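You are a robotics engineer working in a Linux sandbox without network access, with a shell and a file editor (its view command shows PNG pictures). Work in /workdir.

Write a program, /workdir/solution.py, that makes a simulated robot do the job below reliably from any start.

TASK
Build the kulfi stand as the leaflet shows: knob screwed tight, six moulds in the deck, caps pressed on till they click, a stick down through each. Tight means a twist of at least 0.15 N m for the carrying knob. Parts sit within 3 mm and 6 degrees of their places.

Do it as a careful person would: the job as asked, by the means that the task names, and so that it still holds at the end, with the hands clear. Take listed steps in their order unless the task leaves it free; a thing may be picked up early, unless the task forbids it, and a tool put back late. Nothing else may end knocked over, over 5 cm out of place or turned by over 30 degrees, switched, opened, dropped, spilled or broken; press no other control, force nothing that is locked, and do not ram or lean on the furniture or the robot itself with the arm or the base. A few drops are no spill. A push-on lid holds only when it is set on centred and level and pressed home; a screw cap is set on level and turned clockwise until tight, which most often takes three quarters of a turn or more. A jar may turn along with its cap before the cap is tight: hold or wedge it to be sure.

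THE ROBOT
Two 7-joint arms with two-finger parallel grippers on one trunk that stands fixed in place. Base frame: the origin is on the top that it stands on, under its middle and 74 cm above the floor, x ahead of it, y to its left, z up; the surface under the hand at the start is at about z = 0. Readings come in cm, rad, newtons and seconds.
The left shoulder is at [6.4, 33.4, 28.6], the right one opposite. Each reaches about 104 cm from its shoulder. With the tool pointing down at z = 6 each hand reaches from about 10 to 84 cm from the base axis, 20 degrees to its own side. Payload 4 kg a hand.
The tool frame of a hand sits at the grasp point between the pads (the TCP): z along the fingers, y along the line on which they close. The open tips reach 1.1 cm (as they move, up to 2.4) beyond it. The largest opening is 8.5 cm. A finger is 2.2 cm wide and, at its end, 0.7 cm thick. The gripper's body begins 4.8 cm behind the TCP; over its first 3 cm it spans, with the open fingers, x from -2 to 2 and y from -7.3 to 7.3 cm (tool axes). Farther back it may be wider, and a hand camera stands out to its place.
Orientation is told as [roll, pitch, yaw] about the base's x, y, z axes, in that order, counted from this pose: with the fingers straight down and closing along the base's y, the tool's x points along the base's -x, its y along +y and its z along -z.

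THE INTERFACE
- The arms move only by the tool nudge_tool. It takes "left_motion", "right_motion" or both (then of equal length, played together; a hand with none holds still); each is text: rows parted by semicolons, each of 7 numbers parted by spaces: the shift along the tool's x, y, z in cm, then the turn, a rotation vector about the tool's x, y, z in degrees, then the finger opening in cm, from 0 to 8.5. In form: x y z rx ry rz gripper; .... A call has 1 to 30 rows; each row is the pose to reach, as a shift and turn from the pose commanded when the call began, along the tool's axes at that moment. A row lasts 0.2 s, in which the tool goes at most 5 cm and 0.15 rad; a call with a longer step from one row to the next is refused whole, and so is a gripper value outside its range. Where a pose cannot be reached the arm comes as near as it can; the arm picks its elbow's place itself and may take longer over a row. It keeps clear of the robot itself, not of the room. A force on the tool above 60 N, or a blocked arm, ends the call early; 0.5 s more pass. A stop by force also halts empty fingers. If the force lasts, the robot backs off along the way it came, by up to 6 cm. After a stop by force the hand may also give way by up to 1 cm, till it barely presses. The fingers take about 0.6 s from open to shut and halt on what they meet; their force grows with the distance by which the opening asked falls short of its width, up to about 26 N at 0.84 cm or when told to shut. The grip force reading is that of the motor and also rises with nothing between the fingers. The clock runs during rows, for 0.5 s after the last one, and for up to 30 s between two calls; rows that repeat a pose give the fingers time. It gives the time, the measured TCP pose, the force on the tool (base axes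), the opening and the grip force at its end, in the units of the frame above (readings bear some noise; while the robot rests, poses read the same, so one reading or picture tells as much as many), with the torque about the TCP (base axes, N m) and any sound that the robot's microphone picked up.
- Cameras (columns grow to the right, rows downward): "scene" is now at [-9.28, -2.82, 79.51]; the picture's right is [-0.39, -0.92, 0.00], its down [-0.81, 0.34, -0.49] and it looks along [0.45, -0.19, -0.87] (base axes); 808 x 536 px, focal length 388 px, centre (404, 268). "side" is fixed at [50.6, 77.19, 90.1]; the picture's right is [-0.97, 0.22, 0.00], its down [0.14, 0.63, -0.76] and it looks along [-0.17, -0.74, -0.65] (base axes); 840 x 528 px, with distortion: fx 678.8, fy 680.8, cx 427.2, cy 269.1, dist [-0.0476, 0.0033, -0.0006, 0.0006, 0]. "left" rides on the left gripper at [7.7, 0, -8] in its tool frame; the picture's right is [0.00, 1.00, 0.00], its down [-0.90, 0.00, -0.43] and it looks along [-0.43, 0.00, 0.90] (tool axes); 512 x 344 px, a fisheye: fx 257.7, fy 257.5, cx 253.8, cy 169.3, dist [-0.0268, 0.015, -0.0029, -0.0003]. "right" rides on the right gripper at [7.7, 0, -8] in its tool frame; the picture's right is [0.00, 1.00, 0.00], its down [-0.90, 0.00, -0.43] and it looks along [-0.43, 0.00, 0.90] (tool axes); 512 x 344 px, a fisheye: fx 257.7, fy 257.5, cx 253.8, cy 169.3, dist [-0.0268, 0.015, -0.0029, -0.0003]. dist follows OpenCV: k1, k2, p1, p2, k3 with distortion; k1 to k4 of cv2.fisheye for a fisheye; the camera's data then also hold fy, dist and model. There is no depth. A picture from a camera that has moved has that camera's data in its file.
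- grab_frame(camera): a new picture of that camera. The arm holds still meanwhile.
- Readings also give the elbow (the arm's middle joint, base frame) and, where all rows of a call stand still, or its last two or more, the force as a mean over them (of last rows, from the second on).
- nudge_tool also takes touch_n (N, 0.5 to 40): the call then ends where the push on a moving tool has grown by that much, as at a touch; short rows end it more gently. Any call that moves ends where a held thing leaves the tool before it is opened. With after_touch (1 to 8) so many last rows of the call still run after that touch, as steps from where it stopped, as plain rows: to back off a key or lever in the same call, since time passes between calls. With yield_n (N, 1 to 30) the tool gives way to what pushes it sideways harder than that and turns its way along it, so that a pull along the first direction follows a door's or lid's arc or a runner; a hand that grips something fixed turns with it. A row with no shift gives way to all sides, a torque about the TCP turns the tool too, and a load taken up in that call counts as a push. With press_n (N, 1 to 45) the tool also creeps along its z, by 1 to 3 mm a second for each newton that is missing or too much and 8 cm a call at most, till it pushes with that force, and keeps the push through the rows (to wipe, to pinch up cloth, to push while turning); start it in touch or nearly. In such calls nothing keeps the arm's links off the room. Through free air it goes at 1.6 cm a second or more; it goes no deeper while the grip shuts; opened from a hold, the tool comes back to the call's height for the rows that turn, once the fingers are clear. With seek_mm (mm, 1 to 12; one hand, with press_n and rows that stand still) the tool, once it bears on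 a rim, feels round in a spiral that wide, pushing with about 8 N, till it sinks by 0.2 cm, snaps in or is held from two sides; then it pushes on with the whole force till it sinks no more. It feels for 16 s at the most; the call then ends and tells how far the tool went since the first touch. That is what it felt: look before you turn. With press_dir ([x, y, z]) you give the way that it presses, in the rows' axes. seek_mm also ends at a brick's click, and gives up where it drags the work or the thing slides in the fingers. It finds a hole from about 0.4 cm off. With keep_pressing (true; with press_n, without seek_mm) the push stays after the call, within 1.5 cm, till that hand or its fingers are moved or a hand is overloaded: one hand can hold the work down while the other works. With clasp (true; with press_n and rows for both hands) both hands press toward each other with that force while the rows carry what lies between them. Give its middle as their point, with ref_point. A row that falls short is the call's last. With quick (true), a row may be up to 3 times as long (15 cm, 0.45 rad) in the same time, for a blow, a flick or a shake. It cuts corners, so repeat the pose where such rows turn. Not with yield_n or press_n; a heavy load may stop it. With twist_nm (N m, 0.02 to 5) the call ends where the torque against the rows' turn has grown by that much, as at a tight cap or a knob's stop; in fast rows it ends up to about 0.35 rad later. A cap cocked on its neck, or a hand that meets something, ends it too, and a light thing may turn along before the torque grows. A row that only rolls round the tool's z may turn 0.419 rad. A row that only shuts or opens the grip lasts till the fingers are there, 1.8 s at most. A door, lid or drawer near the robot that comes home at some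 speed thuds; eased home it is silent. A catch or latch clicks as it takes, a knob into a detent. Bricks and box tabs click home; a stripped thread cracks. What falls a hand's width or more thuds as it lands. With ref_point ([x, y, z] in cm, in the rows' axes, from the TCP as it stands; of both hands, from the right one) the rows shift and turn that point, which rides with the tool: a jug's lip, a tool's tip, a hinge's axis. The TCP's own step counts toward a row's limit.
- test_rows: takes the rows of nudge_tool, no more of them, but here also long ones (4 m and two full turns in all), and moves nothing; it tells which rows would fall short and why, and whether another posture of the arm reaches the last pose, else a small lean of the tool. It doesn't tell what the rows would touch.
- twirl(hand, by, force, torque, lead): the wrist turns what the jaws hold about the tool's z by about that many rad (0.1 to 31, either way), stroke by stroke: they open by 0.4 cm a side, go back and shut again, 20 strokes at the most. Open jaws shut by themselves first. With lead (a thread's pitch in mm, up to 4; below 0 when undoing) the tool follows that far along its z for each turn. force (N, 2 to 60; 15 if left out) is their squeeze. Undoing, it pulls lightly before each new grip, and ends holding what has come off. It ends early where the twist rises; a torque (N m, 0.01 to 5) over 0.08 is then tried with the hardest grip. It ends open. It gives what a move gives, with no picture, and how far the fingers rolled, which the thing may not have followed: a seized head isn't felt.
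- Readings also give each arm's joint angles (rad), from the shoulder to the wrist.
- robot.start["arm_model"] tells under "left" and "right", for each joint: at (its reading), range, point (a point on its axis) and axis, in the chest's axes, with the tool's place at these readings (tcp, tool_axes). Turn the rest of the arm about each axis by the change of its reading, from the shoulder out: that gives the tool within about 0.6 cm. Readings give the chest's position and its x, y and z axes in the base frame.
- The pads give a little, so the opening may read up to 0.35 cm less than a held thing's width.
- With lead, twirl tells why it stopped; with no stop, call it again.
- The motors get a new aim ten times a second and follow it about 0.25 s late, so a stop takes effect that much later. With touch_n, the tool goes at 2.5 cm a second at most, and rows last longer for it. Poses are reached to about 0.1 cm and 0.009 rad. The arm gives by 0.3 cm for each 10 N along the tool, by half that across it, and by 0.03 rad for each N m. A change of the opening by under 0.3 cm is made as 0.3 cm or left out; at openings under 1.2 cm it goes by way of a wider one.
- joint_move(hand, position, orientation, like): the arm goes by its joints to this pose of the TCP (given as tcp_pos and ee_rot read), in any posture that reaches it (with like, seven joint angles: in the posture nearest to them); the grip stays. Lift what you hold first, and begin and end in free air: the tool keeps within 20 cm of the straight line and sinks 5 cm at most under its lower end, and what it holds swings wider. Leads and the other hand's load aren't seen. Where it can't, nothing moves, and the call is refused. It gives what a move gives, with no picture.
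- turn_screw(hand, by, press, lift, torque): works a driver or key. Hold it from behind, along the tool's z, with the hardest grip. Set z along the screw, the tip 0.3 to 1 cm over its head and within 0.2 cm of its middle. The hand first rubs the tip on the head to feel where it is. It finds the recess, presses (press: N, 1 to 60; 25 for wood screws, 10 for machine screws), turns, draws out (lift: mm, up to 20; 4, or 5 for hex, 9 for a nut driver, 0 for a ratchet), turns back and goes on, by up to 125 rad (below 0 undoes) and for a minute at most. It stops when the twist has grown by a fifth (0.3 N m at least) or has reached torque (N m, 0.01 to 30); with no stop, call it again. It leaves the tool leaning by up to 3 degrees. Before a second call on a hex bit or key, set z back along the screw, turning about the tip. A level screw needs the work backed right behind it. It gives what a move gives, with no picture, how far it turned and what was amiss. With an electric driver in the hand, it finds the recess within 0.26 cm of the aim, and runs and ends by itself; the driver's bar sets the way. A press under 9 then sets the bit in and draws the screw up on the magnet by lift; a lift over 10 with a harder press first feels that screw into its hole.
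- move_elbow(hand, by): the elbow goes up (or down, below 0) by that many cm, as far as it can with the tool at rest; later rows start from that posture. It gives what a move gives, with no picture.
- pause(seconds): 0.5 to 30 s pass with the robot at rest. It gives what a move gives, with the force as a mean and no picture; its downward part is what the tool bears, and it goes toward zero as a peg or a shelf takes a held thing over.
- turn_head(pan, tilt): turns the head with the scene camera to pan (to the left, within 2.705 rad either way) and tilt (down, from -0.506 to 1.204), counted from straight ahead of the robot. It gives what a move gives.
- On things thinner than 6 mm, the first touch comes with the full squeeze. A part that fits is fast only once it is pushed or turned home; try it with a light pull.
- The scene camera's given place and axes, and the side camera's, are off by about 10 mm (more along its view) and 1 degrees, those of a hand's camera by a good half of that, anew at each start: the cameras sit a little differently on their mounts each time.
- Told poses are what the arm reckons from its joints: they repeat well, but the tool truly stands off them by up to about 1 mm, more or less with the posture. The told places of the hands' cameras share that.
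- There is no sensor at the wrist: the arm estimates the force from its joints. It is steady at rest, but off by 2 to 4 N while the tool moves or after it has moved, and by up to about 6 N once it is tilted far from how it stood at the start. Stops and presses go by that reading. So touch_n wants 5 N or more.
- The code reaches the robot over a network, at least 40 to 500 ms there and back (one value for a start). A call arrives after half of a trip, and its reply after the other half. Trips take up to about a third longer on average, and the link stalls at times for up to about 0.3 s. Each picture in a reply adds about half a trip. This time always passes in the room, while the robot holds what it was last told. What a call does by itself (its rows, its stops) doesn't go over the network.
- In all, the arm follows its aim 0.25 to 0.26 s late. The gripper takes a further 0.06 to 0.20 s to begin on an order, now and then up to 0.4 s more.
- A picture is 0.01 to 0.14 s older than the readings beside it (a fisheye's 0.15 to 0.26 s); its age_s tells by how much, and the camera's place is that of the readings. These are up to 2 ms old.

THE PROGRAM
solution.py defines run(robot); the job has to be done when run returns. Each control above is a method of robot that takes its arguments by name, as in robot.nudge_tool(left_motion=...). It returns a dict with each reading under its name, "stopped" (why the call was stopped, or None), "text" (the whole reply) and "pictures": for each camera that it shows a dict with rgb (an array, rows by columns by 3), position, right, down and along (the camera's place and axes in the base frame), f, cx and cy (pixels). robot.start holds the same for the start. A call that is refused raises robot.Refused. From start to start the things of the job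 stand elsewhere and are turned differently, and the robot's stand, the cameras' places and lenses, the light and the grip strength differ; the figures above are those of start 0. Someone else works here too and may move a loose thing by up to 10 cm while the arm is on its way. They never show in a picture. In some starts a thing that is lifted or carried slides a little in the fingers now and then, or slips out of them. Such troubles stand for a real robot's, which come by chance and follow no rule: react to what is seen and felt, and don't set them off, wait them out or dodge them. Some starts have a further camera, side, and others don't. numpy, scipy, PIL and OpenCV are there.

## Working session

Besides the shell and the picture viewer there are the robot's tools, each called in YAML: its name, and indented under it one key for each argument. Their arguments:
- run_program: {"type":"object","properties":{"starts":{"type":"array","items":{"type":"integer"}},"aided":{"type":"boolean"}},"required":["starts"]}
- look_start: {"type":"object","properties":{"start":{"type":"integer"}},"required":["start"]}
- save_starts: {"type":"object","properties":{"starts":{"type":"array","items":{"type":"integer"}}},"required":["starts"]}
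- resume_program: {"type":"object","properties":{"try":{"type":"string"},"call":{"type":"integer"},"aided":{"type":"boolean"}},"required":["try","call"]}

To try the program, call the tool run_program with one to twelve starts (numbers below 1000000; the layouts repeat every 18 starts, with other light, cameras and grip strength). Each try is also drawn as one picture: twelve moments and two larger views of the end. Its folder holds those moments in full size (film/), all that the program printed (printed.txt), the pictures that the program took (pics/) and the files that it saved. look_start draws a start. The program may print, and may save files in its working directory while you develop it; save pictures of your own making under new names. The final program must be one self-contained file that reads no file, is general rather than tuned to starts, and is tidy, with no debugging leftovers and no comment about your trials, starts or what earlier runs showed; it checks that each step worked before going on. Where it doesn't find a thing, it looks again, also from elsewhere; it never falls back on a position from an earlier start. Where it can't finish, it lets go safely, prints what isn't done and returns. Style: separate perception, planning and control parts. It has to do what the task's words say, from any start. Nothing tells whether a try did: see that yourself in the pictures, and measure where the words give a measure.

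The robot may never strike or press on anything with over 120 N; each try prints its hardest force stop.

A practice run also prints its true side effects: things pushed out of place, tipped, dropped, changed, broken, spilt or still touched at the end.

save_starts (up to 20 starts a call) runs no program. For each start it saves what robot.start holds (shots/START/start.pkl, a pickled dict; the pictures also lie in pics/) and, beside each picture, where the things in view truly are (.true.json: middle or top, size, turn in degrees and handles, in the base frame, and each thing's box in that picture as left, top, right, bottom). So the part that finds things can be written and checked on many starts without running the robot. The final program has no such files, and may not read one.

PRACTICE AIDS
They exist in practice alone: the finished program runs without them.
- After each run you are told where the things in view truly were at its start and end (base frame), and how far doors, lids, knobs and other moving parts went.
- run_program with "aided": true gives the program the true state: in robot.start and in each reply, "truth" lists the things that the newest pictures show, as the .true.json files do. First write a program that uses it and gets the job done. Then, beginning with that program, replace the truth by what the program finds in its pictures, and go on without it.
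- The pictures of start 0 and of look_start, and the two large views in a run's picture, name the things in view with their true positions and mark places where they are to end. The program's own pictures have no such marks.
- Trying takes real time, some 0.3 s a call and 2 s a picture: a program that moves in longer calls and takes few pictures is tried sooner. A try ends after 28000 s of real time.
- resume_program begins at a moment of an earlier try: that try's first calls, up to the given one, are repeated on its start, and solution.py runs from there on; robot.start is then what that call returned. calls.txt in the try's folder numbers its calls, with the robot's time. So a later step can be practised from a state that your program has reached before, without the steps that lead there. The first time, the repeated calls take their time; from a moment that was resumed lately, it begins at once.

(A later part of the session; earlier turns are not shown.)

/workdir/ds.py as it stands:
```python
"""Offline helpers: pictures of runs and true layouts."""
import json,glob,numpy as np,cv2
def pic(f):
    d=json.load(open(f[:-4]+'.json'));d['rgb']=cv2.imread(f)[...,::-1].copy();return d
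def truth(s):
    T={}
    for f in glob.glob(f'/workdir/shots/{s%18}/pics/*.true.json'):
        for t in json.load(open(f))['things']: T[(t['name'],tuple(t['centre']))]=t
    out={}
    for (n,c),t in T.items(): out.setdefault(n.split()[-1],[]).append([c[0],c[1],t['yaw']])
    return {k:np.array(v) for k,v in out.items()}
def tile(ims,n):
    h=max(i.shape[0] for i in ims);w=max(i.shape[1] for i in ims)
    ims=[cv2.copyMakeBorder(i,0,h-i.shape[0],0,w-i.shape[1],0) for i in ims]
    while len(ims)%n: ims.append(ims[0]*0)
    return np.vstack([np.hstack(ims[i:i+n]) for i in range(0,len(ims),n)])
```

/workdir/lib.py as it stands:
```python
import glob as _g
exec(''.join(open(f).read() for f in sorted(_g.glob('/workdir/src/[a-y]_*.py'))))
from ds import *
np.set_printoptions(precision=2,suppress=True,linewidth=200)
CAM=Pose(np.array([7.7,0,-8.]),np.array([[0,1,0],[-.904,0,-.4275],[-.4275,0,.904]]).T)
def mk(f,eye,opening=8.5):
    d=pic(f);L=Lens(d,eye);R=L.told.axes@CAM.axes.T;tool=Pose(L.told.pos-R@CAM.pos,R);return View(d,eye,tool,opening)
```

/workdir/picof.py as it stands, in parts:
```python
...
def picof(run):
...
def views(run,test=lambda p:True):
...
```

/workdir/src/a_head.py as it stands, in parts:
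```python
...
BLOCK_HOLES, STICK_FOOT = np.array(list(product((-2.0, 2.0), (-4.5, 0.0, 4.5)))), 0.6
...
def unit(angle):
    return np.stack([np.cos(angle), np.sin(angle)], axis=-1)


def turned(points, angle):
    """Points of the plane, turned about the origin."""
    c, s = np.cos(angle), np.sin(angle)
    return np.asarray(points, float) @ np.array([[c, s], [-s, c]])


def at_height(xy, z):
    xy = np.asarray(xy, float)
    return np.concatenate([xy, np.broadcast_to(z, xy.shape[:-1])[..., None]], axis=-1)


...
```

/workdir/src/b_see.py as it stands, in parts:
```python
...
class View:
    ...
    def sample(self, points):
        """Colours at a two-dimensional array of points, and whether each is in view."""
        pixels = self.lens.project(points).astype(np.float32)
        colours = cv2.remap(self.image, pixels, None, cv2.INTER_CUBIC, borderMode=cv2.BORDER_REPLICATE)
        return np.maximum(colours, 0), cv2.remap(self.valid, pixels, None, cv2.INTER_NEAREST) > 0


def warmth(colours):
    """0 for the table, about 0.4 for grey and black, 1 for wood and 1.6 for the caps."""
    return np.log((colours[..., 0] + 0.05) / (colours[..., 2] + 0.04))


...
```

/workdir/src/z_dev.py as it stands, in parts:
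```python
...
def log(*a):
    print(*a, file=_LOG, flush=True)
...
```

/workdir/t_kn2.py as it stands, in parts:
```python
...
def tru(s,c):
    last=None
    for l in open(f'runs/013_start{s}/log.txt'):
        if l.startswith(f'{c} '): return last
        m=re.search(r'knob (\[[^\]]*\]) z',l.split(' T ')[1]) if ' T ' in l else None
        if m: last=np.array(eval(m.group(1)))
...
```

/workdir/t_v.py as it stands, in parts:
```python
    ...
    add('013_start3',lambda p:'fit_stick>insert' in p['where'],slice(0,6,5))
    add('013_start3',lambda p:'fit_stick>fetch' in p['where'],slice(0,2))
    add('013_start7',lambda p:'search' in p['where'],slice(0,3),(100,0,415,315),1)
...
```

run_program:
  starts: [13,14,15,16,17]
  aided: true

```text
start 13: the program ran to its end; ended at 408 s after 220 calls; force stops 0; side effects: none; picture: runs/015_start13/film.png
truly, at the start (base frame, cm): kulfi stand base middle [37.8, -38.0, 4.4], turned -90.0 degrees; six-hole deck middle [47.8, -8.2, 1.1], turned -93.0 degrees; kulfi mould middle [19.4, -29.3, 4.3], turned -176.0 degrees; bamboo stick middle [46.9, -58.9, 7.4], turned 94.0 degrees; kulfi mould middle [29.7, -14.7, 4.3], turned -24.0 degrees; bamboo stick middle [47.2, -63.4, 7.4], turned 94.0 degrees; kulfi mould middle [12.4, -8.8, 4.3], turned -84.0 degrees; bamboo stick middle [47.5, -67.9, 7.4], turned 94.0 degrees; kulfi mould middle [22.6, -35.9, 4.3], turned 166.0 degrees; bamboo stick middle [50.9, -58.6, 7.4], turned 94.0 degrees; kulfi mould middle [43.5, -22.6, 4.3], turned 102.0 degrees; bamboo stick middle [51.2, -63.1, 7.4], turned 94.0 degrees; kulfi mould middle [30.7, -24.0, 4.3], turned -11.0 degrees; bamboo stick middle [51.5, -67.6, 7.4], turned 94.0 degrees; carrying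 knob middle [12.0, -42.4, 1.4], turned -128.0 degrees; mould cap middle [39.9, -62.1, 1.0], turned 71.0 degrees
truly, at the end (base frame, cm): kulfi stand base middle [37.8, -38.0, 4.4], turned -90.0 degrees; six-hole deck middle [47.8, -8.2, 1.1], turned -93.0 degrees; kulfi mould middle [19.4, -29.3, 4.3], turned -176.0 degrees; bamboo stick middle [42.7, -39.7, 0.9], turned -166.0 degrees; kulfi mould middle [29.7, -14.7, 4.3], turned -24.0 degrees; bamboo stick middle [47.2, -63.4, 7.4], turned 94.0 degrees; kulfi mould middle [12.4, -8.8, 4.3], turned -84.0 degrees; bamboo stick middle [47.5, -67.9, 7.4], turned 94.0 degrees; kulfi mould middle [22.6, -35.9, 4.3], turned 166.0 degrees; bamboo stick middle [44.6, -40.3, 0.9], turned -162.0 degrees; kulfi mould middle [43.2, -25.8, 1.7], turned 136.0 degrees; bamboo stick middle [51.2, -63.1, 7.4], turned 94.0 degrees; kulfi mould middle [35.8, -31.4, 4.9], turned -13.0 degrees; bamboo stick middle [51.5, -67.6, 7.4], turned 94.0 degrees; carrying knob middle [35.4, -44.9, 2.0], turned -102.0 degrees; mould cap middle [41.3, -48.9, 1.3], turned 152.0 degrees

start 14: the program ran to its end; ended at 390 s after 209 calls; force stops 0; side effects: none; picture: runs/015_start14/film.png
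truly, at the start (base frame, cm): kulfi stand base middle [41.0, -25.0, 4.4], turned -82.0 degrees; six-hole deck middle [43.0, 0.1, 1.1], turned -62.0 degrees; kulfi mould middle [17.5, -13.6, 4.3], turned -32.0 degrees; bamboo stick middle [38.3, -40.5, 7.4], turned 76.0 degrees; kulfi mould middle [13.6, -24.4, 4.3], turned 48.0 degrees; bamboo stick middle [37.2, -44.8, 7.4], turned 76.0 degrees; kulfi mould middle [26.2, -34.1, 4.3], turned -71.0 degrees; bamboo stick middle [36.1, -49.2, 7.4], turned 76.0 degrees; kulfi mould middle [24.0, 0.9, 4.3], turned -113.0 degrees; bamboo stick middle [42.2, -41.4, 7.4], turned 76.0 degrees; kulfi mould middle [21.3, -25.9, 4.3], turned -175.0 degrees; bamboo stick middle [41.1, -45.8, 7.4], turned 76.0 degrees; kulfi mould middle [15.4, 7.6, 4.3], turned 135.0 degrees; bamboo stick middle [40.0, -50.2, 7.4], turned 76.0 degrees; carrying knob middle [49.4, -47.6, 1.4], turned -13.0 degrees; mould cap middle [16.1, -38.1, 1.0], turned -115.0 degrees
truly, at the end (base frame, cm): kulfi stand base middle [41.0, -25.0, 4.4], turned -82.0 degrees; six-hole deck middle [43.0, 0.2, 1.1], turned -62.0 degrees; kulfi mould middle [17.5, -13.6, 4.3], turned -32.0 degrees; bamboo stick middle [41.1, -30.4, 1.3], turned 120.0 degrees; kulfi mould middle [13.6, -24.4, 4.3], turned 48.0 degrees; bamboo stick middle [37.2, -44.9, 7.4], turned 76.0 degrees; kulfi mould middle [26.2, -34.1, 4.3], turned -71.0 degrees; bamboo stick middle [36.4, -49.1, 7.4], turned 80.0 degrees; kulfi mould middle [31.9, -10.0, 1.8], turned -118.0 degrees; bamboo stick middle [43.3, -32.5, 0.9], turned 10.0 degrees; kulfi mould middle [21.3, -25.9, 4.3], turned -175.0 degrees; bamboo stick middle [41.1, -45.8, 7.4], turned 76.0 degrees; kulfi mould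 middle [41.9, -11.0, 1.8], turned -103.0 degrees; bamboo stick middle [40.0, -50.2, 7.4], turned 76.0 degrees; carrying knob middle [48.7, -41.4, 1.4], turned -10.0 degrees; mould cap middle [16.1, -38.1, 1.0], turned -115.0 degrees

start 15: the program ran to its end; ended at 570 s after 315 calls; force stops 0; side effects: none; picture: runs/015_start15/film.png
truly, at the start (base frame, cm): kulfi stand base middle [37.8, -18.0, 4.4], turned -90.0 degrees; six-hole deck middle [46.8, 11.5, 1.1], turned -90.0 degrees; kulfi mould middle [21.3, -14.2, 4.3], turned -147.0 degrees; bamboo stick middle [40.9, -40.5, 7.4], turned 80.0 degrees; kulfi mould middle [20.0, -3.5, 4.3], turned -162.0 degrees; bamboo stick middle [40.1, -44.9, 7.4], turned 80.0 degrees; kulfi mould middle [9.6, 7.2, 4.3], turned -125.0 degrees; bamboo stick middle [39.3, -49.3, 7.4], turned 80.0 degrees; kulfi mould middle [30.6, 5.3, 4.3], turned -152.0 degrees; bamboo stick middle [44.8, -41.2, 7.4], turned 80.0 degrees; kulfi mould middle [32.7, 18.0, 4.3], turned -54.0 degrees; bamboo stick middle [44.0, -45.6, 7.4], turned 80.0 degrees; kulfi mould middle [11.6, 16.5, 4.3], turned -19.0 degrees; bamboo stick middle [43.3, -50.0, 7.4], turned 80.0 degrees; carrying knob middle [55.3, -46.3, 1.4], turned 162.0 degrees; mould cap middle [16.5, -34.8, 1.0], turned -80.0 degrees
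truly, at the end (base frame, cm): kulfi stand base middle [37.8, -18.0, 4.4], turned -90.0 degrees; six-hole deck middle [46.8, 11.5, 1.1], turned -90.0 degrees; kulfi mould middle [30.2, -21.6, 2.3], turned -149.0 degrees; bamboo stick middle [40.9, -20.4, 0.9], turned -174.0 degrees; kulfi mould middle [20.0, -3.5, 4.3], turned -162.0 degrees; bamboo stick middle [40.1, -44.9, 7.4], turned 80.0 degrees; kulfi mould middle [9.6, 7.2, 4.3], turned -125.0 degrees; bamboo stick middle [39.3, -49.3, 7.4], turned 80.0 degrees; kulfi mould middle [32.2, -2.9, 1.7], turned -142.0 degrees; bamboo stick middle [42.0, -23.8, 0.9], turned -174.0 degrees; kulfi mould middle [32.7, 18.0, 4.3], turned -54.0 degrees; bamboo stick middle [44.0, -45.6, 7.4], turned 80.0 degrees; kulfi mould middle [11.6, 16.5, 4.3], turned -19.0 degrees; bamboo stick middle [43.3, -50.0, 7.4], turned 80.0 degrees; carrying knob middle [45.5, -24.5, 1.5], turned -177.0 degrees; mould cap middle [16.5, -34.8, 1.0], turned -80.0 degrees

start 16: the program ran to its end; ended at 442 s after 221 calls; force stops 0; side effects: none; picture: runs/015_start16/film.png
truly, at the start (base frame, cm): kulfi stand base middle [41.2, -14.3, 4.4], turned 95.0 degrees; six-hole deck middle [48.5, 12.2, 1.1], turned -92.0 degrees; kulfi mould middle [31.5, 4.5, 4.3], turned -117.0 degrees; bamboo stick middle [42.6, -35.9, 7.4], turned 100.0 degrees; kulfi mould middle [19.2, -10.8, 4.3], turned -15.0 degrees; bamboo stick middle [43.4, -40.3, 7.4], turned 100.0 degrees; kulfi mould middle [13.7, 3.1, 4.3], turned -69.0 degrees; bamboo stick middle [44.1, -44.8, 7.4], turned 100.0 degrees; kulfi mould middle [13.5, -20.8, 4.3], turned -144.0 degrees; bamboo stick middle [46.6, -35.2, 7.4], turned 100.0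 degrees; kulfi mould middle [23.9, 0.7, 4.3], turned -93.0 degrees; bamboo stick middle [47.3, -39.7, 7.4], turned 100.0 degrees; kulfi mould middle [27.7, 18.6, 4.3], turned 167.0 degrees; bamboo stick middle [48.1, -44.1, 7.4], turned 100.0 degrees; carrying knob middle [21.2, -27.1, 1.4], turned 75.0 degrees; mould cap middle [31.7, -30.3, 1.0], turned 144.0 degrees
truly, at the end (base frame, cm): kulfi stand base middle [41.2, -14.3, 4.4], turned 95.0 degrees; six-hole deck middle [48.5, 12.2, 1.1], turned -92.0 degrees; kulfi mould middle [45.1, 3.3, 2.0], turned 107.0 degrees; bamboo stick middle [45.3, -22.0, 0.9], turned 171.0 degrees; kulfi mould middle [36.5, -11.7, 4.9], turned -41.0 degrees; bamboo stick middle [43.4, -40.3, 7.4], turned 100.0 degrees; kulfi mould middle [13.7, 3.1, 4.3], turned -69.0 degrees; bamboo stick middle [44.1, -44.7, 7.4], turned 100.0 degrees; kulfi mould middle [13.5, -20.8, 4.3], turned -144.0 degrees; bamboo stick middle [46.6, -20.1, 1.3], turned -102.0 degrees; kulfi mould middle [23.9, 0.7, 4.3], turned -93.0 degrees; bamboo stick middle [47.2, -39.5, 7.4], turned 106.0 degrees; kulfi mould middle [27.7, 18.6, 4.3], turned 167.0 degrees; bamboo stick middle [48.1, -44.1, 7.4], turned 100.0 degrees; carrying knob middle [35.2, 1.4, 1.4], turned 99.0 degrees; mould cap middle [37.1, -23.7, 1.4], turned 154.0 degrees

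start 17: the program ran to its end; ended at 409 s after 234 calls; force stops 0; side effects: none; picture: runs/015_start17/film.png
truly, at the start (base frame, cm): kulfi stand base middle [41.5, 0.1, 4.4], turned 12.0 degrees; six-hole deck middle [50.3, 32.6, 1.1], turned -95.0 degrees; kulfi mould middle [28.9, 16.9, 4.3], turned -150.0 degrees; bamboo stick middle [42.5, -16.2, 7.4], turned 87.0 degrees; kulfi mould middle [29.3, 24.9, 4.3], turned 100.0 degrees; bamboo stick middle [42.3, -20.7, 7.4], turned 87.0 degrees; kulfi mould middle [16.9, 39.2, 4.3], turned -12.0 degrees; bamboo stick middle [42.1, -25.2, 7.4], turned 87.0 degrees; kulfi mould middle [8.9, 12.6, 4.3], turned -128.0 degrees; bamboo stick middle [46.5, -16.4, 7.4], turned 87.0 degrees; kulfi mould middle [8.6, 23.4, 4.3], turned 49.0 degrees; bamboo stick middle [46.3, -20.8, 7.4], turned 87.0 degrees; kulfi mould middle [22.9, 0.4, 4.3], turned 44.0 degrees; bamboo stick middle [46.1, -25.3, 7.4], turned 87.0 degrees; carrying knob middle [28.3, -23.4, 1.4], turned -95.0 degrees; mould cap middle [11.2, -4.7, 1.0], turned 163.0 degrees
truly, at the end (base frame, cm): kulfi stand base middle [41.5, 0.1, 4.4], turned 12.0 degrees; six-hole deck middle [50.3, 32.6, 1.1], turned -95.0 degrees; kulfi mould middle [38.0, 15.2, 1.8], turned -109.0 degrees; bamboo stick middle [36.7, 0.5, 0.9], turned 50.0 degrees; kulfi mould middle [29.3, 24.9, 4.3], turned 100.0 degrees; bamboo stick middle [42.3, -20.7, 7.4], turned 87.0 degrees; kulfi mould middle [16.9, 39.2, 4.3], turned -12.0 degrees; bamboo stick middle [42.1, -25.2, 7.4], turned 87.0 degrees; kulfi mould middle [8.9, 12.6, 4.3], turned -128.0 degrees; bamboo stick middle [47.3, -2.7, 0.9], turned -8.0 degrees; kulfi mould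 middle [8.6, 23.4, 4.3], turned 49.0 degrees; bamboo stick middle [46.3, -20.9, 7.4], turned 87.0 degrees; kulfi mould middle [16.4, 0.4, 1.8], turned 70.0 degrees; bamboo stick middle [46.1, -25.4, 7.4], turned 87.0 degrees; carrying knob middle [33.1, -12.5, 1.4], turned -81.0 degrees; mould cap middle [26.2, 2.6, 1.0], turned 177.0 degrees
```

```bash
cd /workdir; grep -h "DROP\|!!" runs/015_start*/log.txt | cut -c1-90 | tr '\n' ';' | sed 's/   # DROP//g'; cat > t_v2.py <<'EOF'
from lib import *
from picof import picof
ims=[]
for s in (13,14,15,16,17):
    P=[p for p in picof(f'015_start{s}') if 'search' in p['where']]
    p=P[-3];im=cv2.imread(p['f']);im=np.clip(im*1.4,0,255).astype(np.uint8)[:300,50:470]
    cv2.putText(im,'%d:%d'%(s,p['call']),(3,14),0,.5,(0,255,255),1);ims.append(im)
cv2.imwrite('v/a.png',tile(ims,3))
EOF
python t_v2.py
```

```text
 cap [37.04, -48.76, 11.89] foot 8.34; stick [46.44, -48.43, 22.82] foot 9.62; mould [42.01, -29.41, 16.59] foot 7.89; knob [35.44, -44.55, 12.77] foot 9.67; cap [35.58, -56.06, 9.92] foot 6.37; stick [43.72, -47.21, 23.28] foot 10.08; mould [35.81, -31.61, 18.91] foot 10.21; cap [28.12, -51.94, 11.53] foot 7.98; cap [40.8, -48.58, 13.93] foot 10.38; cap [45.73, -47.86, 20.09] foot 16.54; stick [42.63, -34.84, 22.65] foot 9.45; mould [36.53, -11.92, 17.27] foot 8.57; knob [48.67, -41.14, 9.77] foot 6.67; cap [48.62, -37.4, 13.87] foot 10.32; stick [39.96, -36.01, 22.14] foot 8.94; mould [35.62, -8.61, 17.54] foot 8.84; cap [34.88, -50.08, 20.05] foot 16.5; cap [39.43, -37.18, 20.09] foot 16.54; cap [36.71, -27.84, 12.29] foot 8.74; stick [41.13, -28.93, 23.27] foot 10.07; mould [26.69, -14.19, 15.05] foot 6.35; knob [44.91, -23.91, 16.65] foot 13.55; cap [39.16, -21.91, 14.54] foot 10.99; stick [44.38, -33.94, 22.0]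 foot 8.8; mould [36.4, -6.36, 16.73] foot 8.03; cap [45.24, -20.7, 13.56] foot 10.01;!! no cap could be picked up; cap [37.48, -23.47, 11.57] foot 8.02; stick [43.52, -28.91, 22.32] foot 9.12; mould [39.63, -8.7, 18.85] foot 10.15; knob [36.51, -0.31, 8.97] foot 5.87; cap [39.93, -35.18, 14.73] foot 11.18; stick [45.5, -25.0, 23.08] foot 9.88; mould [38.03, -12.69, 20.27] foot 11.57; cap [47.86, -34.49, 20.1] foot 16.55; cap [33.12, -48.88, 20.11] foot 16.56; cap [39.48, -2.35, 15.12] foot 11.57; stick [44.84, -8.16, 23.25] foot 10.05; mould [34.99, 1.22, 18.37] foot 9.67; knob [34.28, -11.11, 9.43] foot 6.33; cap [52.58, -15.54, 15.01] foot 11.46; stick [42.36, -3.85, 24.82] foot 11.62; mould [33.38, 12.37, 14.59] foot 5.89; cap [27.68, 1.24, 12.54] foot 8.99; cap [38.12, -5.67, 13.23] foot 9.68;
```

View /workdir/v/a.png

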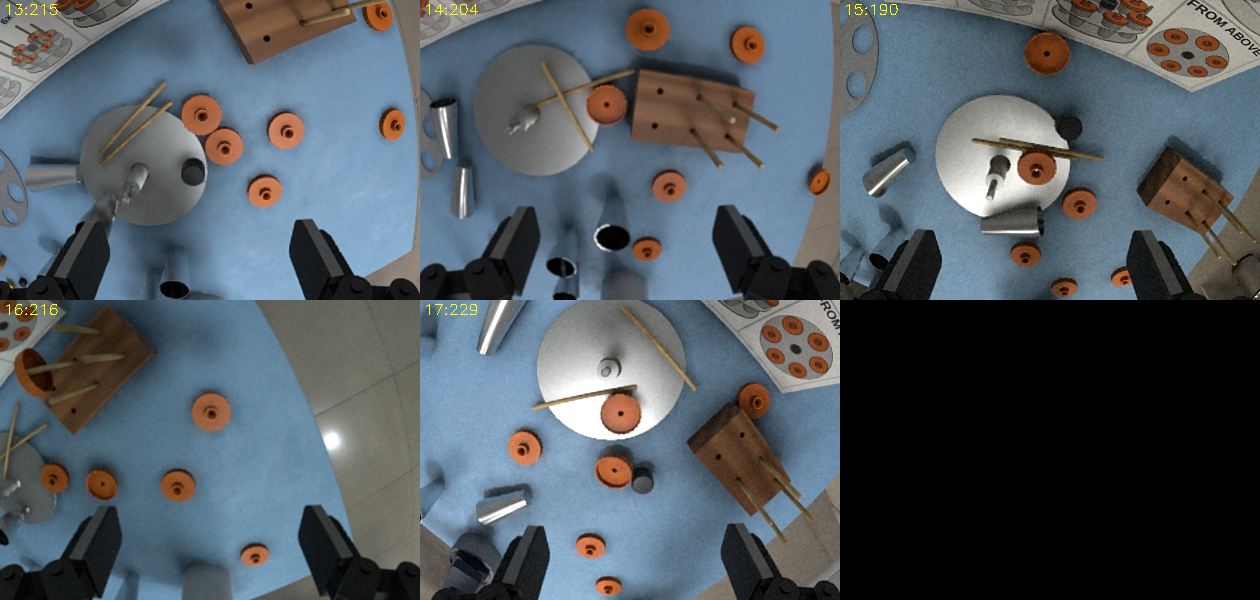

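```bash
cd /workdir && cat > t_col.py <<'EOF'
from lib import *
import re
from picof import views
for s in (0,2,3,4,5,6,8,9,10,12):
    R={k:[] for k in ('stick','cap','block','deck','mould','table')}
    run=f'013_start{s}';T=truth(s)
    for p,v in views(run,lambda p:'fit_stick>fetch' in p['where'] or 'fit_cap>fetch' in p['where'] or 'fit_deck>fetch' in p['where'] or 'fit_mould>fetch' in p['where']):
        m=re.match(r'seen_in (\w+) at (\[.*?\]) z[\d.]+: (\[.*?\]) yaw ([-\d.]+)',p['notes'][0]) if p['notes'] else None
        if not m: continue
        k,xy,yaw=m.group(1),np.array(eval(m.group(3))),float(m.group(4))
        def add(k,P):
            c,ok=v.sample(P[None]);R[k]+=list(c[ok])
        ring=unit(np.arange(12)*.52)
        if k=='block':
            add('block',at_height(xy+turned([(0,2),(0,-2),(3,6),(-3,-6),(3,-2),(-3,2)],yaw),4))
            if len(R['stick'])==0:
                for q in xy+turned(BLOCK_HOLES,yaw): add('stick',at_height(np.tile(q,(5,1)),np.linspace(9,13,5)))
        if k=='cap': add('cap',at_height(xy+1.9*ring,1));add('table',at_height(xy+4*ring,0))
        if k=='deck': add('deck',at_height(xy+3*ring,.3))
        if k=='mould': add('mould',at_height(np.tile(xy,(5,1)),np.linspace(1,4,5)))
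    t=''
    for k,c in R.items():
        c=np.array(c);w=warmth(c);y=np.log((c[:,1]+.05)/(c[:,0]+.05))
        t+=' %s w%s g/r%s'%(k[0],np.percentile(w,[15,85]).round(2),np.percentile(y,[15,85]).round(2))
    print(s,t.replace('  ',' ').replace('[ ','['))
EOF
python t_col.py
```

```text
0  s w[0.89 1.02] g/r[-0.43 -0.38] c w[1.31 1.8 ] g/r[-0.87 -0.75] b w[0.89 1.08] g/r[-0.57 -0.5 ] d w[0.37 0.4 ] g/r[-0.24 -0.22] m w[-0.04 0.39] g/r[-0.22 0.06] t w[0.02 0.07] g/r[-0.04 0. ]
2  s w[0.85 0.99] g/r[-0.39 -0.33] c w[1.34 1.95] g/r[-0.87 -0.72] b w[0.92 1.07] g/r[-0.55 -0.48] d w[0.38 0.4 ] g/r[-0.24 -0.23] m w[-0.02 0.36] g/r[-0.19 0.03] t w[-0.02 0.03] g/r[-0.01 0.03]
3  s w[0.93 1.07] g/r[-0.46 -0.4 ] c w[1.32 1.95] g/r[-0.89 -0.76] b w[0.92 1.07] g/r[-0.58 -0.52] d w[0.39 0.41] g/r[-0.25 -0.24] m w[-0.05 0.39] g/r[-0.22 0.06] t w[0.02 0.08] g/r[-0.05 0.01]
4  s w[0.95 1.04] g/r[-0.45 -0.39] c w[1.44 2. ] g/r[-0.89 -0.79] b w[0.91 1.07] g/r[-0.58 -0.51] d w[0.37 0.39] g/r[-0.23 -0.22] m w[-0.05 0.41] g/r[-0.23 0.06] t w[0.01 0.06] g/r[-0.04 -0. ]
5  s w[0.94 1.04] g/r[-0.46 -0.41] c w[1.45 1.87] g/r[-0.87 -0.79] b w[0.88 1.08] g/r[-0.58 -0.51] d w[0.37 0.39] g/r[-0.23 -0.22] m w[-0.01 0.4 ] g/r[-0.21 0.03] t w[0.02 0.06] g/r[-0.04 -0.01]
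6  s w[0.84 0.93] g/r[-0.4 -0.36] c w[1.32 1.83] g/r[-0.86 -0.75] b w[0.93 1.04] g/r[-0.57 -0.52] d w[0.38 0.4 ] g/r[-0.23 -0.22] m w[-0.01 0.39] g/r[-0.21 0.02] t w[-0.02 0.03] g/r[-0.03 0.01]
8  s w[0.92 1.01] g/r[-0.43 -0.38] c w[1.48 1.95] g/r[-0.88 -0.8 ] b w[0.89 1.08] g/r[-0.57 -0.51] d w[0.39 0.4 ] g/r[-0.24 -0.23] m w[-0.03 0.38] g/r[-0.21 0.05] t w[0.02 0.06] g/r[-0.04 -0. ]
9  s w[0.76 0.95] g/r[-0.39 -0.33] c w[1.2 1.62] g/r[-0.82 -0.71] b w[0.86 1.02] g/r[-0.56 -0.49] d w[0.38 0.4 ] g/r[-0.24 -0.23] m w[-0.05 0.36] g/r[-0.22 0.05] t w[-0.  0.05] g/r[-0.04 0.01]
10  s w[0.86 1.01] g/r[-0.43 -0.37] c w[1.55 1.99] g/r[-0.87 -0.81] b w[0.91 1.07] g/r[-0.57 -0.5 ] d w[0.36 0.37] g/r[-0.22 -0.22] m w[-0.03 0.41] g/r[-0.2  0.04] t w[0.01 0.06] g/r[-0.04 -0. ]
12  s w[0.93 1.04] g/r[-0.45 -0.39] c w[1.54 1.93] g/r[-0.88 -0.81] b w[0.91 1.07] g/r[-0.58 -0.51] d w[0.38 0.4 ] g/r[-0.24 -0.23] m w[-0.02 0.4 ] g/r[-0.21 0.03] t w[0.03 0.07] g/r[-0.04 -0.01]
```

```bash
cd /workdir && ls && wc -l src/*.py && cat mk.sh ed.py lg.sh && cat src/a_head.py src/b_see.py
```

```text
base.py
cal_r0.npy
ds.py
e1.py
e2.py
e3.py
ed.py
kin0.py
lg.sh
lib.py
m1.py
m2.py
m3.py
mk.sh
picof.py
pics
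runs
shots
show.py
solution.py
src
start0
t_blk.py
t_cal.py
t_col.py
t_find.py
t_gr.py
t_kn.py
t_kn2.py
t_map.py
t_plan.py
t_ring.py
t_sl.py
t_stat.py
t_v.py
t_v2.py
v
vis0.py
x_drop.py
  165 src/a_head.py
  183 src/b_see.py
  175 src/c_find.py
  214 src/d_scene.py
  237 src/e_plan.py
  163 src/f_control.py
  348 src/g_job.py
   88 src/z_dev.py
 1573 total
#!/bin/bash
cd /workdir
if [ "$1" = final ]; then cat src/[a-y]_*.py > solution.py; else cat src/[a-z]_*.py > solution.py; fi
python -c "import ast;ast.parse(open('solution.py').read())" && python -m pyflakes solution.py 2>/dev/null; wc -l solution.py
def sub(f, a, b, n=1):
    f='/workdir/src/'+f;s=open(f).read()
    assert s.count(a)>=1, (f,a)
    open(f,'w').write(s.replace(a,b,n))
def between(f,a,b,new):
    f='/workdir/src/'+f;s=open(f).read()
    i=s.index(a);j=s.index(b,i) if b else len(s)
    open(f,'w').write(s[:i]+new+s[j:])
#!/bin/bash
# lg.sh dir from to [width]
awk -v a=$2 -v b=$3 '/^[0-9]+ /{n=$1} n>=a && n<=b' runs/$1/log.txt | sed 's/stopped in row \([0-9]*\) ([a-z]* hand): the force on the tool changed by as much as was asked; the commanded/touch r\1/; s/>travel>follow//; s/fit_//; s/\.0,/,/g; s/\.0\]/]/g; s/, /,/g; s/seen_in //; s/{.touch_n.: /{t/' | grep -v "PIC\|every row" | uniq | cut -c1-${4:-200}
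"""Builds the kulfi stand: deck, knob, six moulds, six caps, six sticks.

Lengths are in cm, angles in rad, forces in N; places are in the base frame.
The file has four parts: perception, planning, control, and the job that joins them.
"""
from dataclasses import dataclass, field
from functools import cache
from itertools import product

import cv2
import numpy as np
from scipy.ndimage import distance_transform_edt, map_coordinates, maximum_filter
from scipy.optimize import least_squares
from scipy.spatial.transform import Rotation

UP = np.array([0.0, 0.0, 1.0])
HANDS = ("right", "left")


# ======================================================================================
# The parts and the hand
# ======================================================================================

@dataclass(frozen=True)
class Kind:
    """A kind of part. Heights count from its foot."""
    name: str
    count: int
    radius: float          # its outline is a drum of this radius ...
    low: float             # ... from this height ...
    high: float            # ... to this one
    tiers: tuple           # (radius, top) of the drums that it fills
    width: float = 0.0     # across the place where it is gripped
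    grip: float = 0.0      # height of the TCP when it is gripped
    opening: float = 0.0   # of the fingers round it

    @property
    def height(self):
        return max(top for _, top in self.tiers)


BASE = Kind("base", 1, 9.2, 0.0, 0.6, ((9.2, 0.6), (1.1, 8.8)))
DECK = Kind("deck", 1, 9.2, 0.0, 0.3, ((9.2, 0.3), (1.15, 2.2)), 2.27, 2.9, 4.5)
KNOB = Kind("knob", 1, 1.45, 0.3, 2.65, ((1.5, 2.8),), 3.0, 3.1, 4.8)
MOULD = Kind("mould", 6, 2.15, 8.5, 8.5, ((2.2, 8.5),), 4.3, 8.7, 6.0)
CAP = Kind("cap", 6, 2.47, 0.0, 1.0, ((2.5, 1.0), (0.8, 2.0)), 1.57, 3.55, 3.6)
BLOCK = Kind("block", 1, 8.1, 0.0, 4.0, ((1.9, 4.0),))
STICK = Kind("stick", 6, 0.3, 0.0, 13.5, ((0.3, 13.5),), 0.58, 13.2, 2.4)

HOLE_RADIUS, HOLE_RING = 1.925, 6.58
BLOCK_HALF = np.array([4.0, 7.0])
BLOCK_HOLES, STICK_FOOT = np.array(list(product((-2.0, 2.0), (-4.5, 0.0, 4.5)))), 0.6

# Height of a part's foot where it first meets the stand, and where it is home.
ENTRY = {DECK: 8.8, KNOB: 8.8, MOULD: 5.7, CAP: 9.0, STICK: 10.3}
HOME = {DECK: 5.4, KNOB: 7.6, MOULD: 0.6, CAP: 8.3, STICK: 1.0}
TIGHT = 0.15


class Trouble(Exception):
    """A step has not worked and may be tried again."""


class Hopeless(Exception):
    """The job can't go on."""


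def wrap(angle, period=2 * np.pi):
    return (angle + period / 2) % period - period / 2


def unit(angle):
    return np.stack([np.cos(angle), np.sin(angle)], axis=-1)


def turned(points, angle):
    """Points of the plane, turned about the origin."""
    c, s = np.cos(angle), np.sin(angle)
    return np.asarray(points, float) @ np.array([[c, s], [-s, c]])


def at_height(xy, z):
    xy = np.asarray(xy, float)
    return np.concatenate([xy, np.broadcast_to(z, xy.shape[:-1])[..., None]], axis=-1)


def distance(a, b):
    return float(np.linalg.norm(np.asarray(a)[:2] - np.asarray(b)[:2]))


def hole_offsets(yaw):
    return HOLE_RING * unit(yaw + np.arange(6) * np.pi / 3)


def tip_reach(opening):
    """How far the fingertips stand beyond the TCP."""
    return 2.4 - 5.7 * (1 - np.cos(np.arcsin((opening / 2 - 0.62) / 5.7)))


def finger_boxes(opening):
    """Boxes (low corner, high corner, tool frame) round the pads and links of both fingers."""
    inner, tip = opening / 2, tip_reach(opening)
    one = [((-1.1, inner, tip - 2.0), (1.1, inner + 0.8, tip)),
           ((-1.1, inner, tip - 3.8), (1.1, inner + 1.5, tip - 2.0)),
           ((-2.0, inner, tip - 6.0), (2.0, inner + 3.1, tip - 3.8)),
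           ((-2.0, 0.0, -9.0), (2.0, 6.2 + opening / 7.7, tip - 6.0))]
    other = [((a[0], -b[1], a[2]), (b[0], -a[1], b[2])) for a, b in one]
    return one + other


def box_points(box, spacing):
    axes = [np.linspace(a, b, int(np.ceil((b - a) / spacing)) + 1) for a, b in zip(*box)]
    return np.array(list(product(*axes)))


@dataclass
class Pose:
    """Place of the TCP and the tool's axes as columns."""
    pos: np.ndarray
    axes: np.ndarray

    @staticmethod
    def pointing(pos, heading, lean=0.0):
        """Fingers down with the camera's side toward heading, then leant toward that side."""
        turn = Rotation.from_euler("ZXY", [heading, np.pi, lean])
        return Pose(np.array(pos, float), turn.as_matrix())

    @property
    def heading(self):
        return float(np.arctan2(self.axes[0, 1], -self.axes[1, 1]))

    @property
    def lean(self):
        return float(np.arctan2(self.axes[2, 0], -self.axes[2, 2]))

    def shifted(self, by):
        return Pose(self.pos + by, self.axes)

    def raised(self, by):
        return self.shifted(by * UP)

    def turn_to(self, other):
        """The rotation vector, about the own axes, that leads to another pose."""
        return Rotation.from_matrix(self.axes.T @ other.axes).as_rotvec()

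    def toward(self, other, share):
        turn = Rotation.from_rotvec(share * self.turn_to(other)).as_matrix()
        return Pose(self.pos + share * (other.pos - self.pos), self.axes @ turn)

    def line_to(self, other, step=4.0):
        """Evenly spaced poses up to another one, each within a row's reach of the last."""
        steps = max(np.linalg.norm(other.pos - self.pos) / step, np.linalg.norm(self.turn_to(other)) / 0.13)
        count = max(int(np.ceil(steps)), 1)
        return [self.toward(other, k / count) for k in range(1, count + 1)]

    def at(self, xy=None, z=None):
        xy = self.pos[:2] if xy is None else xy
        return Pose(at_height(xy, self.pos[2] if z is None else z), self.axes)

    def place(self, points):
        return self.pos + np.asarray(points) @ self.axes.T

    def local(self, points):
        return (np.asarray(points) - self.pos) @ self.axes


# ======================================================================================
# Perception
# ======================================================================================

class Eye:
    """What is learnt about one hand camera: how it sits on its mount and how it shows the table."""

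    def __init__(self):
        self.mount = np.zeros(6)
        self.table_colours = []

    def table_colour(self, rgb):
        """The table is the bluest thing in view; its colour is the reference for all others."""
        pixels = cv2.blur(rgb, (5, 5))[::4, ::4].reshape(-1, 3)
        pixels = pixels[pixels.mean(axis=1) > 0.6 * np.median(pixels)]
        redness = pixels[:, 0] / (pixels[:, 2] + 1)
        if len(self.table_colours) < 9:
            self.table_colours.append(np.median(pixels[redness < np.percentile(redness, 25)], axis=0))
        return np.median(self.table_colours, axis=0)

    def calibrate(self, groups):
        """Finds the mount's error that makes the rays of each group of sightings meet."""
        groups = [g for g in groups if len(g) > 1 and any(s.lens.eye is self for s in g)]
        if not groups:
            return
        used = [s for group in groups for s in group]
        index = np.repeat(np.arange(len(groups)), [len(group) for group in groups])
        own = np.array([s.lens.eye is self for s in used])
        origins = np.array([s.lens.told.pos for s in used])
        axes = np.array([s.lens.told.axes for s in used])
        rays = np.array([s.ray for s in used])
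        heights = np.array([s.z for s in used])
        places = np.array([s.xy for s in used])
        weight = 1 / (np.array([s.error for s in used]) + np.where(own, 0.0, 0.4))

        def residuals(mount):
            origin = origins + axes @ mount[:3]
            ray = np.einsum("nij,nj->ni", axes, Rotation.from_rotvec(mount[3:]).apply(rays))
            hits = origin[:, :2] + ray[:, :2] * ((heights - origin[:, 2]) / ray[:, 2])[:, None]
            hits = np.where(own[:, None], hits, places)
            mean = np.stack([np.bincount(index, weight ** 2 * h) for h in hits.T], axis=1)
            mean /= np.bincount(index, weight ** 2)[:, None]
            misses = (hits - mean[index]) * weight[:, None]
            return np.concatenate([misses.ravel(), mount[:3] / 0.8, mount[3:] / 0.015])

        for loss, scale in (("soft_l1", 2.0), ("cauchy", 1.5)):
            self.mount = least_squares(residuals, self.mount, loss=loss, f_scale=scale,
                                       x_scale=[1, 1, 1, 0.02, 0.02, 0.02]).x


class Lens:
    """The geometry of one fisheye picture."""

    def __init__(self, picture, eye):
        u, _, vt = np.linalg.svd(np.array([picture["right"], picture["down"], picture["along"]]).T)
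        self.told = Pose(np.array(picture["position"], float), u @ vt)
        self.focal = np.array([picture["f"], picture["fy"]])
        self.centre = np.array([picture["cx"], picture["cy"]])
        self.bend = [*np.asarray(picture["dist"])[3::-1], 1.0]
        self.eye = eye

    @property
    def pose(self):
        turn = Rotation.from_rotvec(self.eye.mount[3:]).as_matrix()
        return Pose(self.told.place(self.eye.mount[:3]), self.told.axes @ turn)

    def project(self, points):
        local = self.pose.local(points)
        off_axis = np.maximum(np.hypot(local[..., 0], local[..., 1]), 1e-9)
        angle = np.minimum(np.arctan2(off_axis, local[..., 2]), 1.6)
        bent = angle * np.polyval(self.bend, angle ** 2)
        return self.centre + self.focal * local[..., :2] * (bent / off_axis)[..., None]


class View:
    """A hand camera's picture in colours relative to the table, without the fingers."""

    RIM = 1.07

    def __init__(self, picture, eye, tool, opening):
        self.lens = Lens(picture, eye)
        self.tool = tool
        rgb = np.asarray(picture["rgb"], np.float32)
        self.image = cv2.GaussianBlur(rgb / eye.table_colour(rgb).astype(np.float32), (0, 0), 0.8)
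        rows, columns = np.indices(rgb.shape[:2])
        off_centre = np.linalg.norm((np.dstack([columns, rows]) - self.lens.centre) / self.lens.focal, axis=2)
        self.valid = (off_centre < self.RIM).astype(np.uint8)
        self.valid = cv2.erode(self.valid, np.ones((7, 7), np.uint8), borderValue=0)
        for box in finger_boxes(opening):
            self.hide(tool.place(box_points(box, 2.0)))

    def hide(self, points):
        """Leaves out the part of the picture that a convex body covers."""
        hull = cv2.convexHull(self.lens.project(points).astype(np.int32))
        cv2.fillConvexPoly(self.valid, hull, 0)
        cv2.polylines(self.valid, [hull], True, 0, 6)

    def covers(self, point):
        """Whether a point is in the picture and is seen steeply enough."""
        eye = self.lens.pose.pos
        return distance(eye, point) < 1.3 * (eye[2] - point[2]) and self.sample(point[None, None])[1].item()

    @property
    def middle(self):
        """The middle of what the picture shows of the table."""
        eye = self.lens.pose.pos
        return eye[:2] - 0.3 * eye[2] * unit(self.tool.heading)

    def sample(self, points):
        """Colours at a two-dimensional array of points, and whether each is in view."""
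        pixels = self.lens.project(points).astype(np.float32)
        colours = cv2.remap(self.image, pixels, None, cv2.INTER_CUBIC, borderMode=cv2.BORDER_REPLICATE)
        return np.maximum(colours, 0), cv2.remap(self.valid, pixels, None, cv2.INTER_NEAREST) > 0


def warmth(colours):
    """0 for the table, about 0.4 for grey and black, 1 for wood and 1.6 for the caps."""
    return np.log((colours[..., 0] + 0.05) / (colours[..., 2] + 0.04))


def is_table(colours):
    green = np.log((colours[..., 1] + 0.05) / (colours[..., 2] + 0.05))
    return (warmth(colours) < 0.16) & (green < 0.1) & (colours.mean(axis=-1) > 0.3)


class Plan:
    """A view redrawn from straight above, true to scale at one height."""

    def __init__(self, view, z, centre, half, coarse=False):
        eye = view.lens.pose.pos
        drop = eye[2] - z
        self.step = 0.5 if coarse else float(np.clip(np.hypot(drop, distance(eye, centre)) / 200, 0.1, 0.22))
        self.ticks = np.arange(-half, half, self.step)
        self.xy = np.asarray(centre) + np.dstack(np.meshgrid(self.ticks, self.ticks, indexing="ij"))
        self.colours, self.valid = view.sample(at_height(self.xy, z))
        self.valid &= np.linalg.norm(self.xy - eye[:2], axis=2) < 1.35 * drop
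        self.warmth = warmth(self.colours)
        self.light = self.colours.mean(axis=2)

    def kernel(self, radius):
        ticks = np.arange(-int(radius / self.step) - 1, int(radius / self.step) + 2) * self.step
        x, y = np.meshgrid(ticks, ticks, indexing="ij")
        return np.hypot(x, y), np.arctan2(y, x)

    @staticmethod
    def spread(values, kernel):
        return cv2.filter2D(values.astype(np.float32), -1, kernel.astype(np.float32),
                            borderType=cv2.BORDER_CONSTANT)

    def average(self, values, kernel):
        """The mean of what is seen under a kernel; what isn't seen counts as table."""
        return self.spread(values * self.valid, kernel / kernel.sum())

    def edge_field(self):
        """Doubled direction of the edges, of length near 1 wherever there is an edge at all."""
        logs = cv2.GaussianBlur(np.log(self.colours + 0.1), (0, 0), 0.8)
        gx, gy = np.gradient(logs, axis=(0, 1))
        power = (gx ** 2 + gy ** 2).sum(axis=2)
        floor = 5 * np.median(power[self.valid]) if self.valid.any() else 1.0
        scale = self.valid / (power + floor + 1e-9)
        return (gx ** 2 - gy ** 2).sum(axis=2) * scale, 2 * (gx * gy).sum(axis=2) * scale

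    def rings(self, radius):
        """For each cell, the share of a circle round it that runs along edges."""
        across, along = self.edge_field()
        span, angle = self.kernel(radius + 3 * self.step)
        ring = np.exp(-0.5 * ((span - radius) / (0.8 * self.step)) ** 2)
        ring /= ring.sum()
        return self.spread(across, ring * np.cos(2 * angle)) + self.spread(along, ring * np.sin(2 * angle))

    def band(self, cell, inner, outer, values):
        """The values seen between two radii round a cell."""
        reach = int(outer / self.step) + 1
        near = tuple(slice(max(c - reach, 0), c + reach + 1) for c in cell)
        span = np.linalg.norm(self.xy[near] - self.xy[cell], axis=2)
        return values[near][self.valid[near] & (span >= inner) & (span <= outer)]

    def peaks(self, score, least, apart):
        top = maximum_filter(score, int(2 * apart / self.step) | 1)
        cells = [tuple(c) for c in np.argwhere((score == top) & (score > least))]
        return sorted(cells, key=lambda c: -score[c])
```

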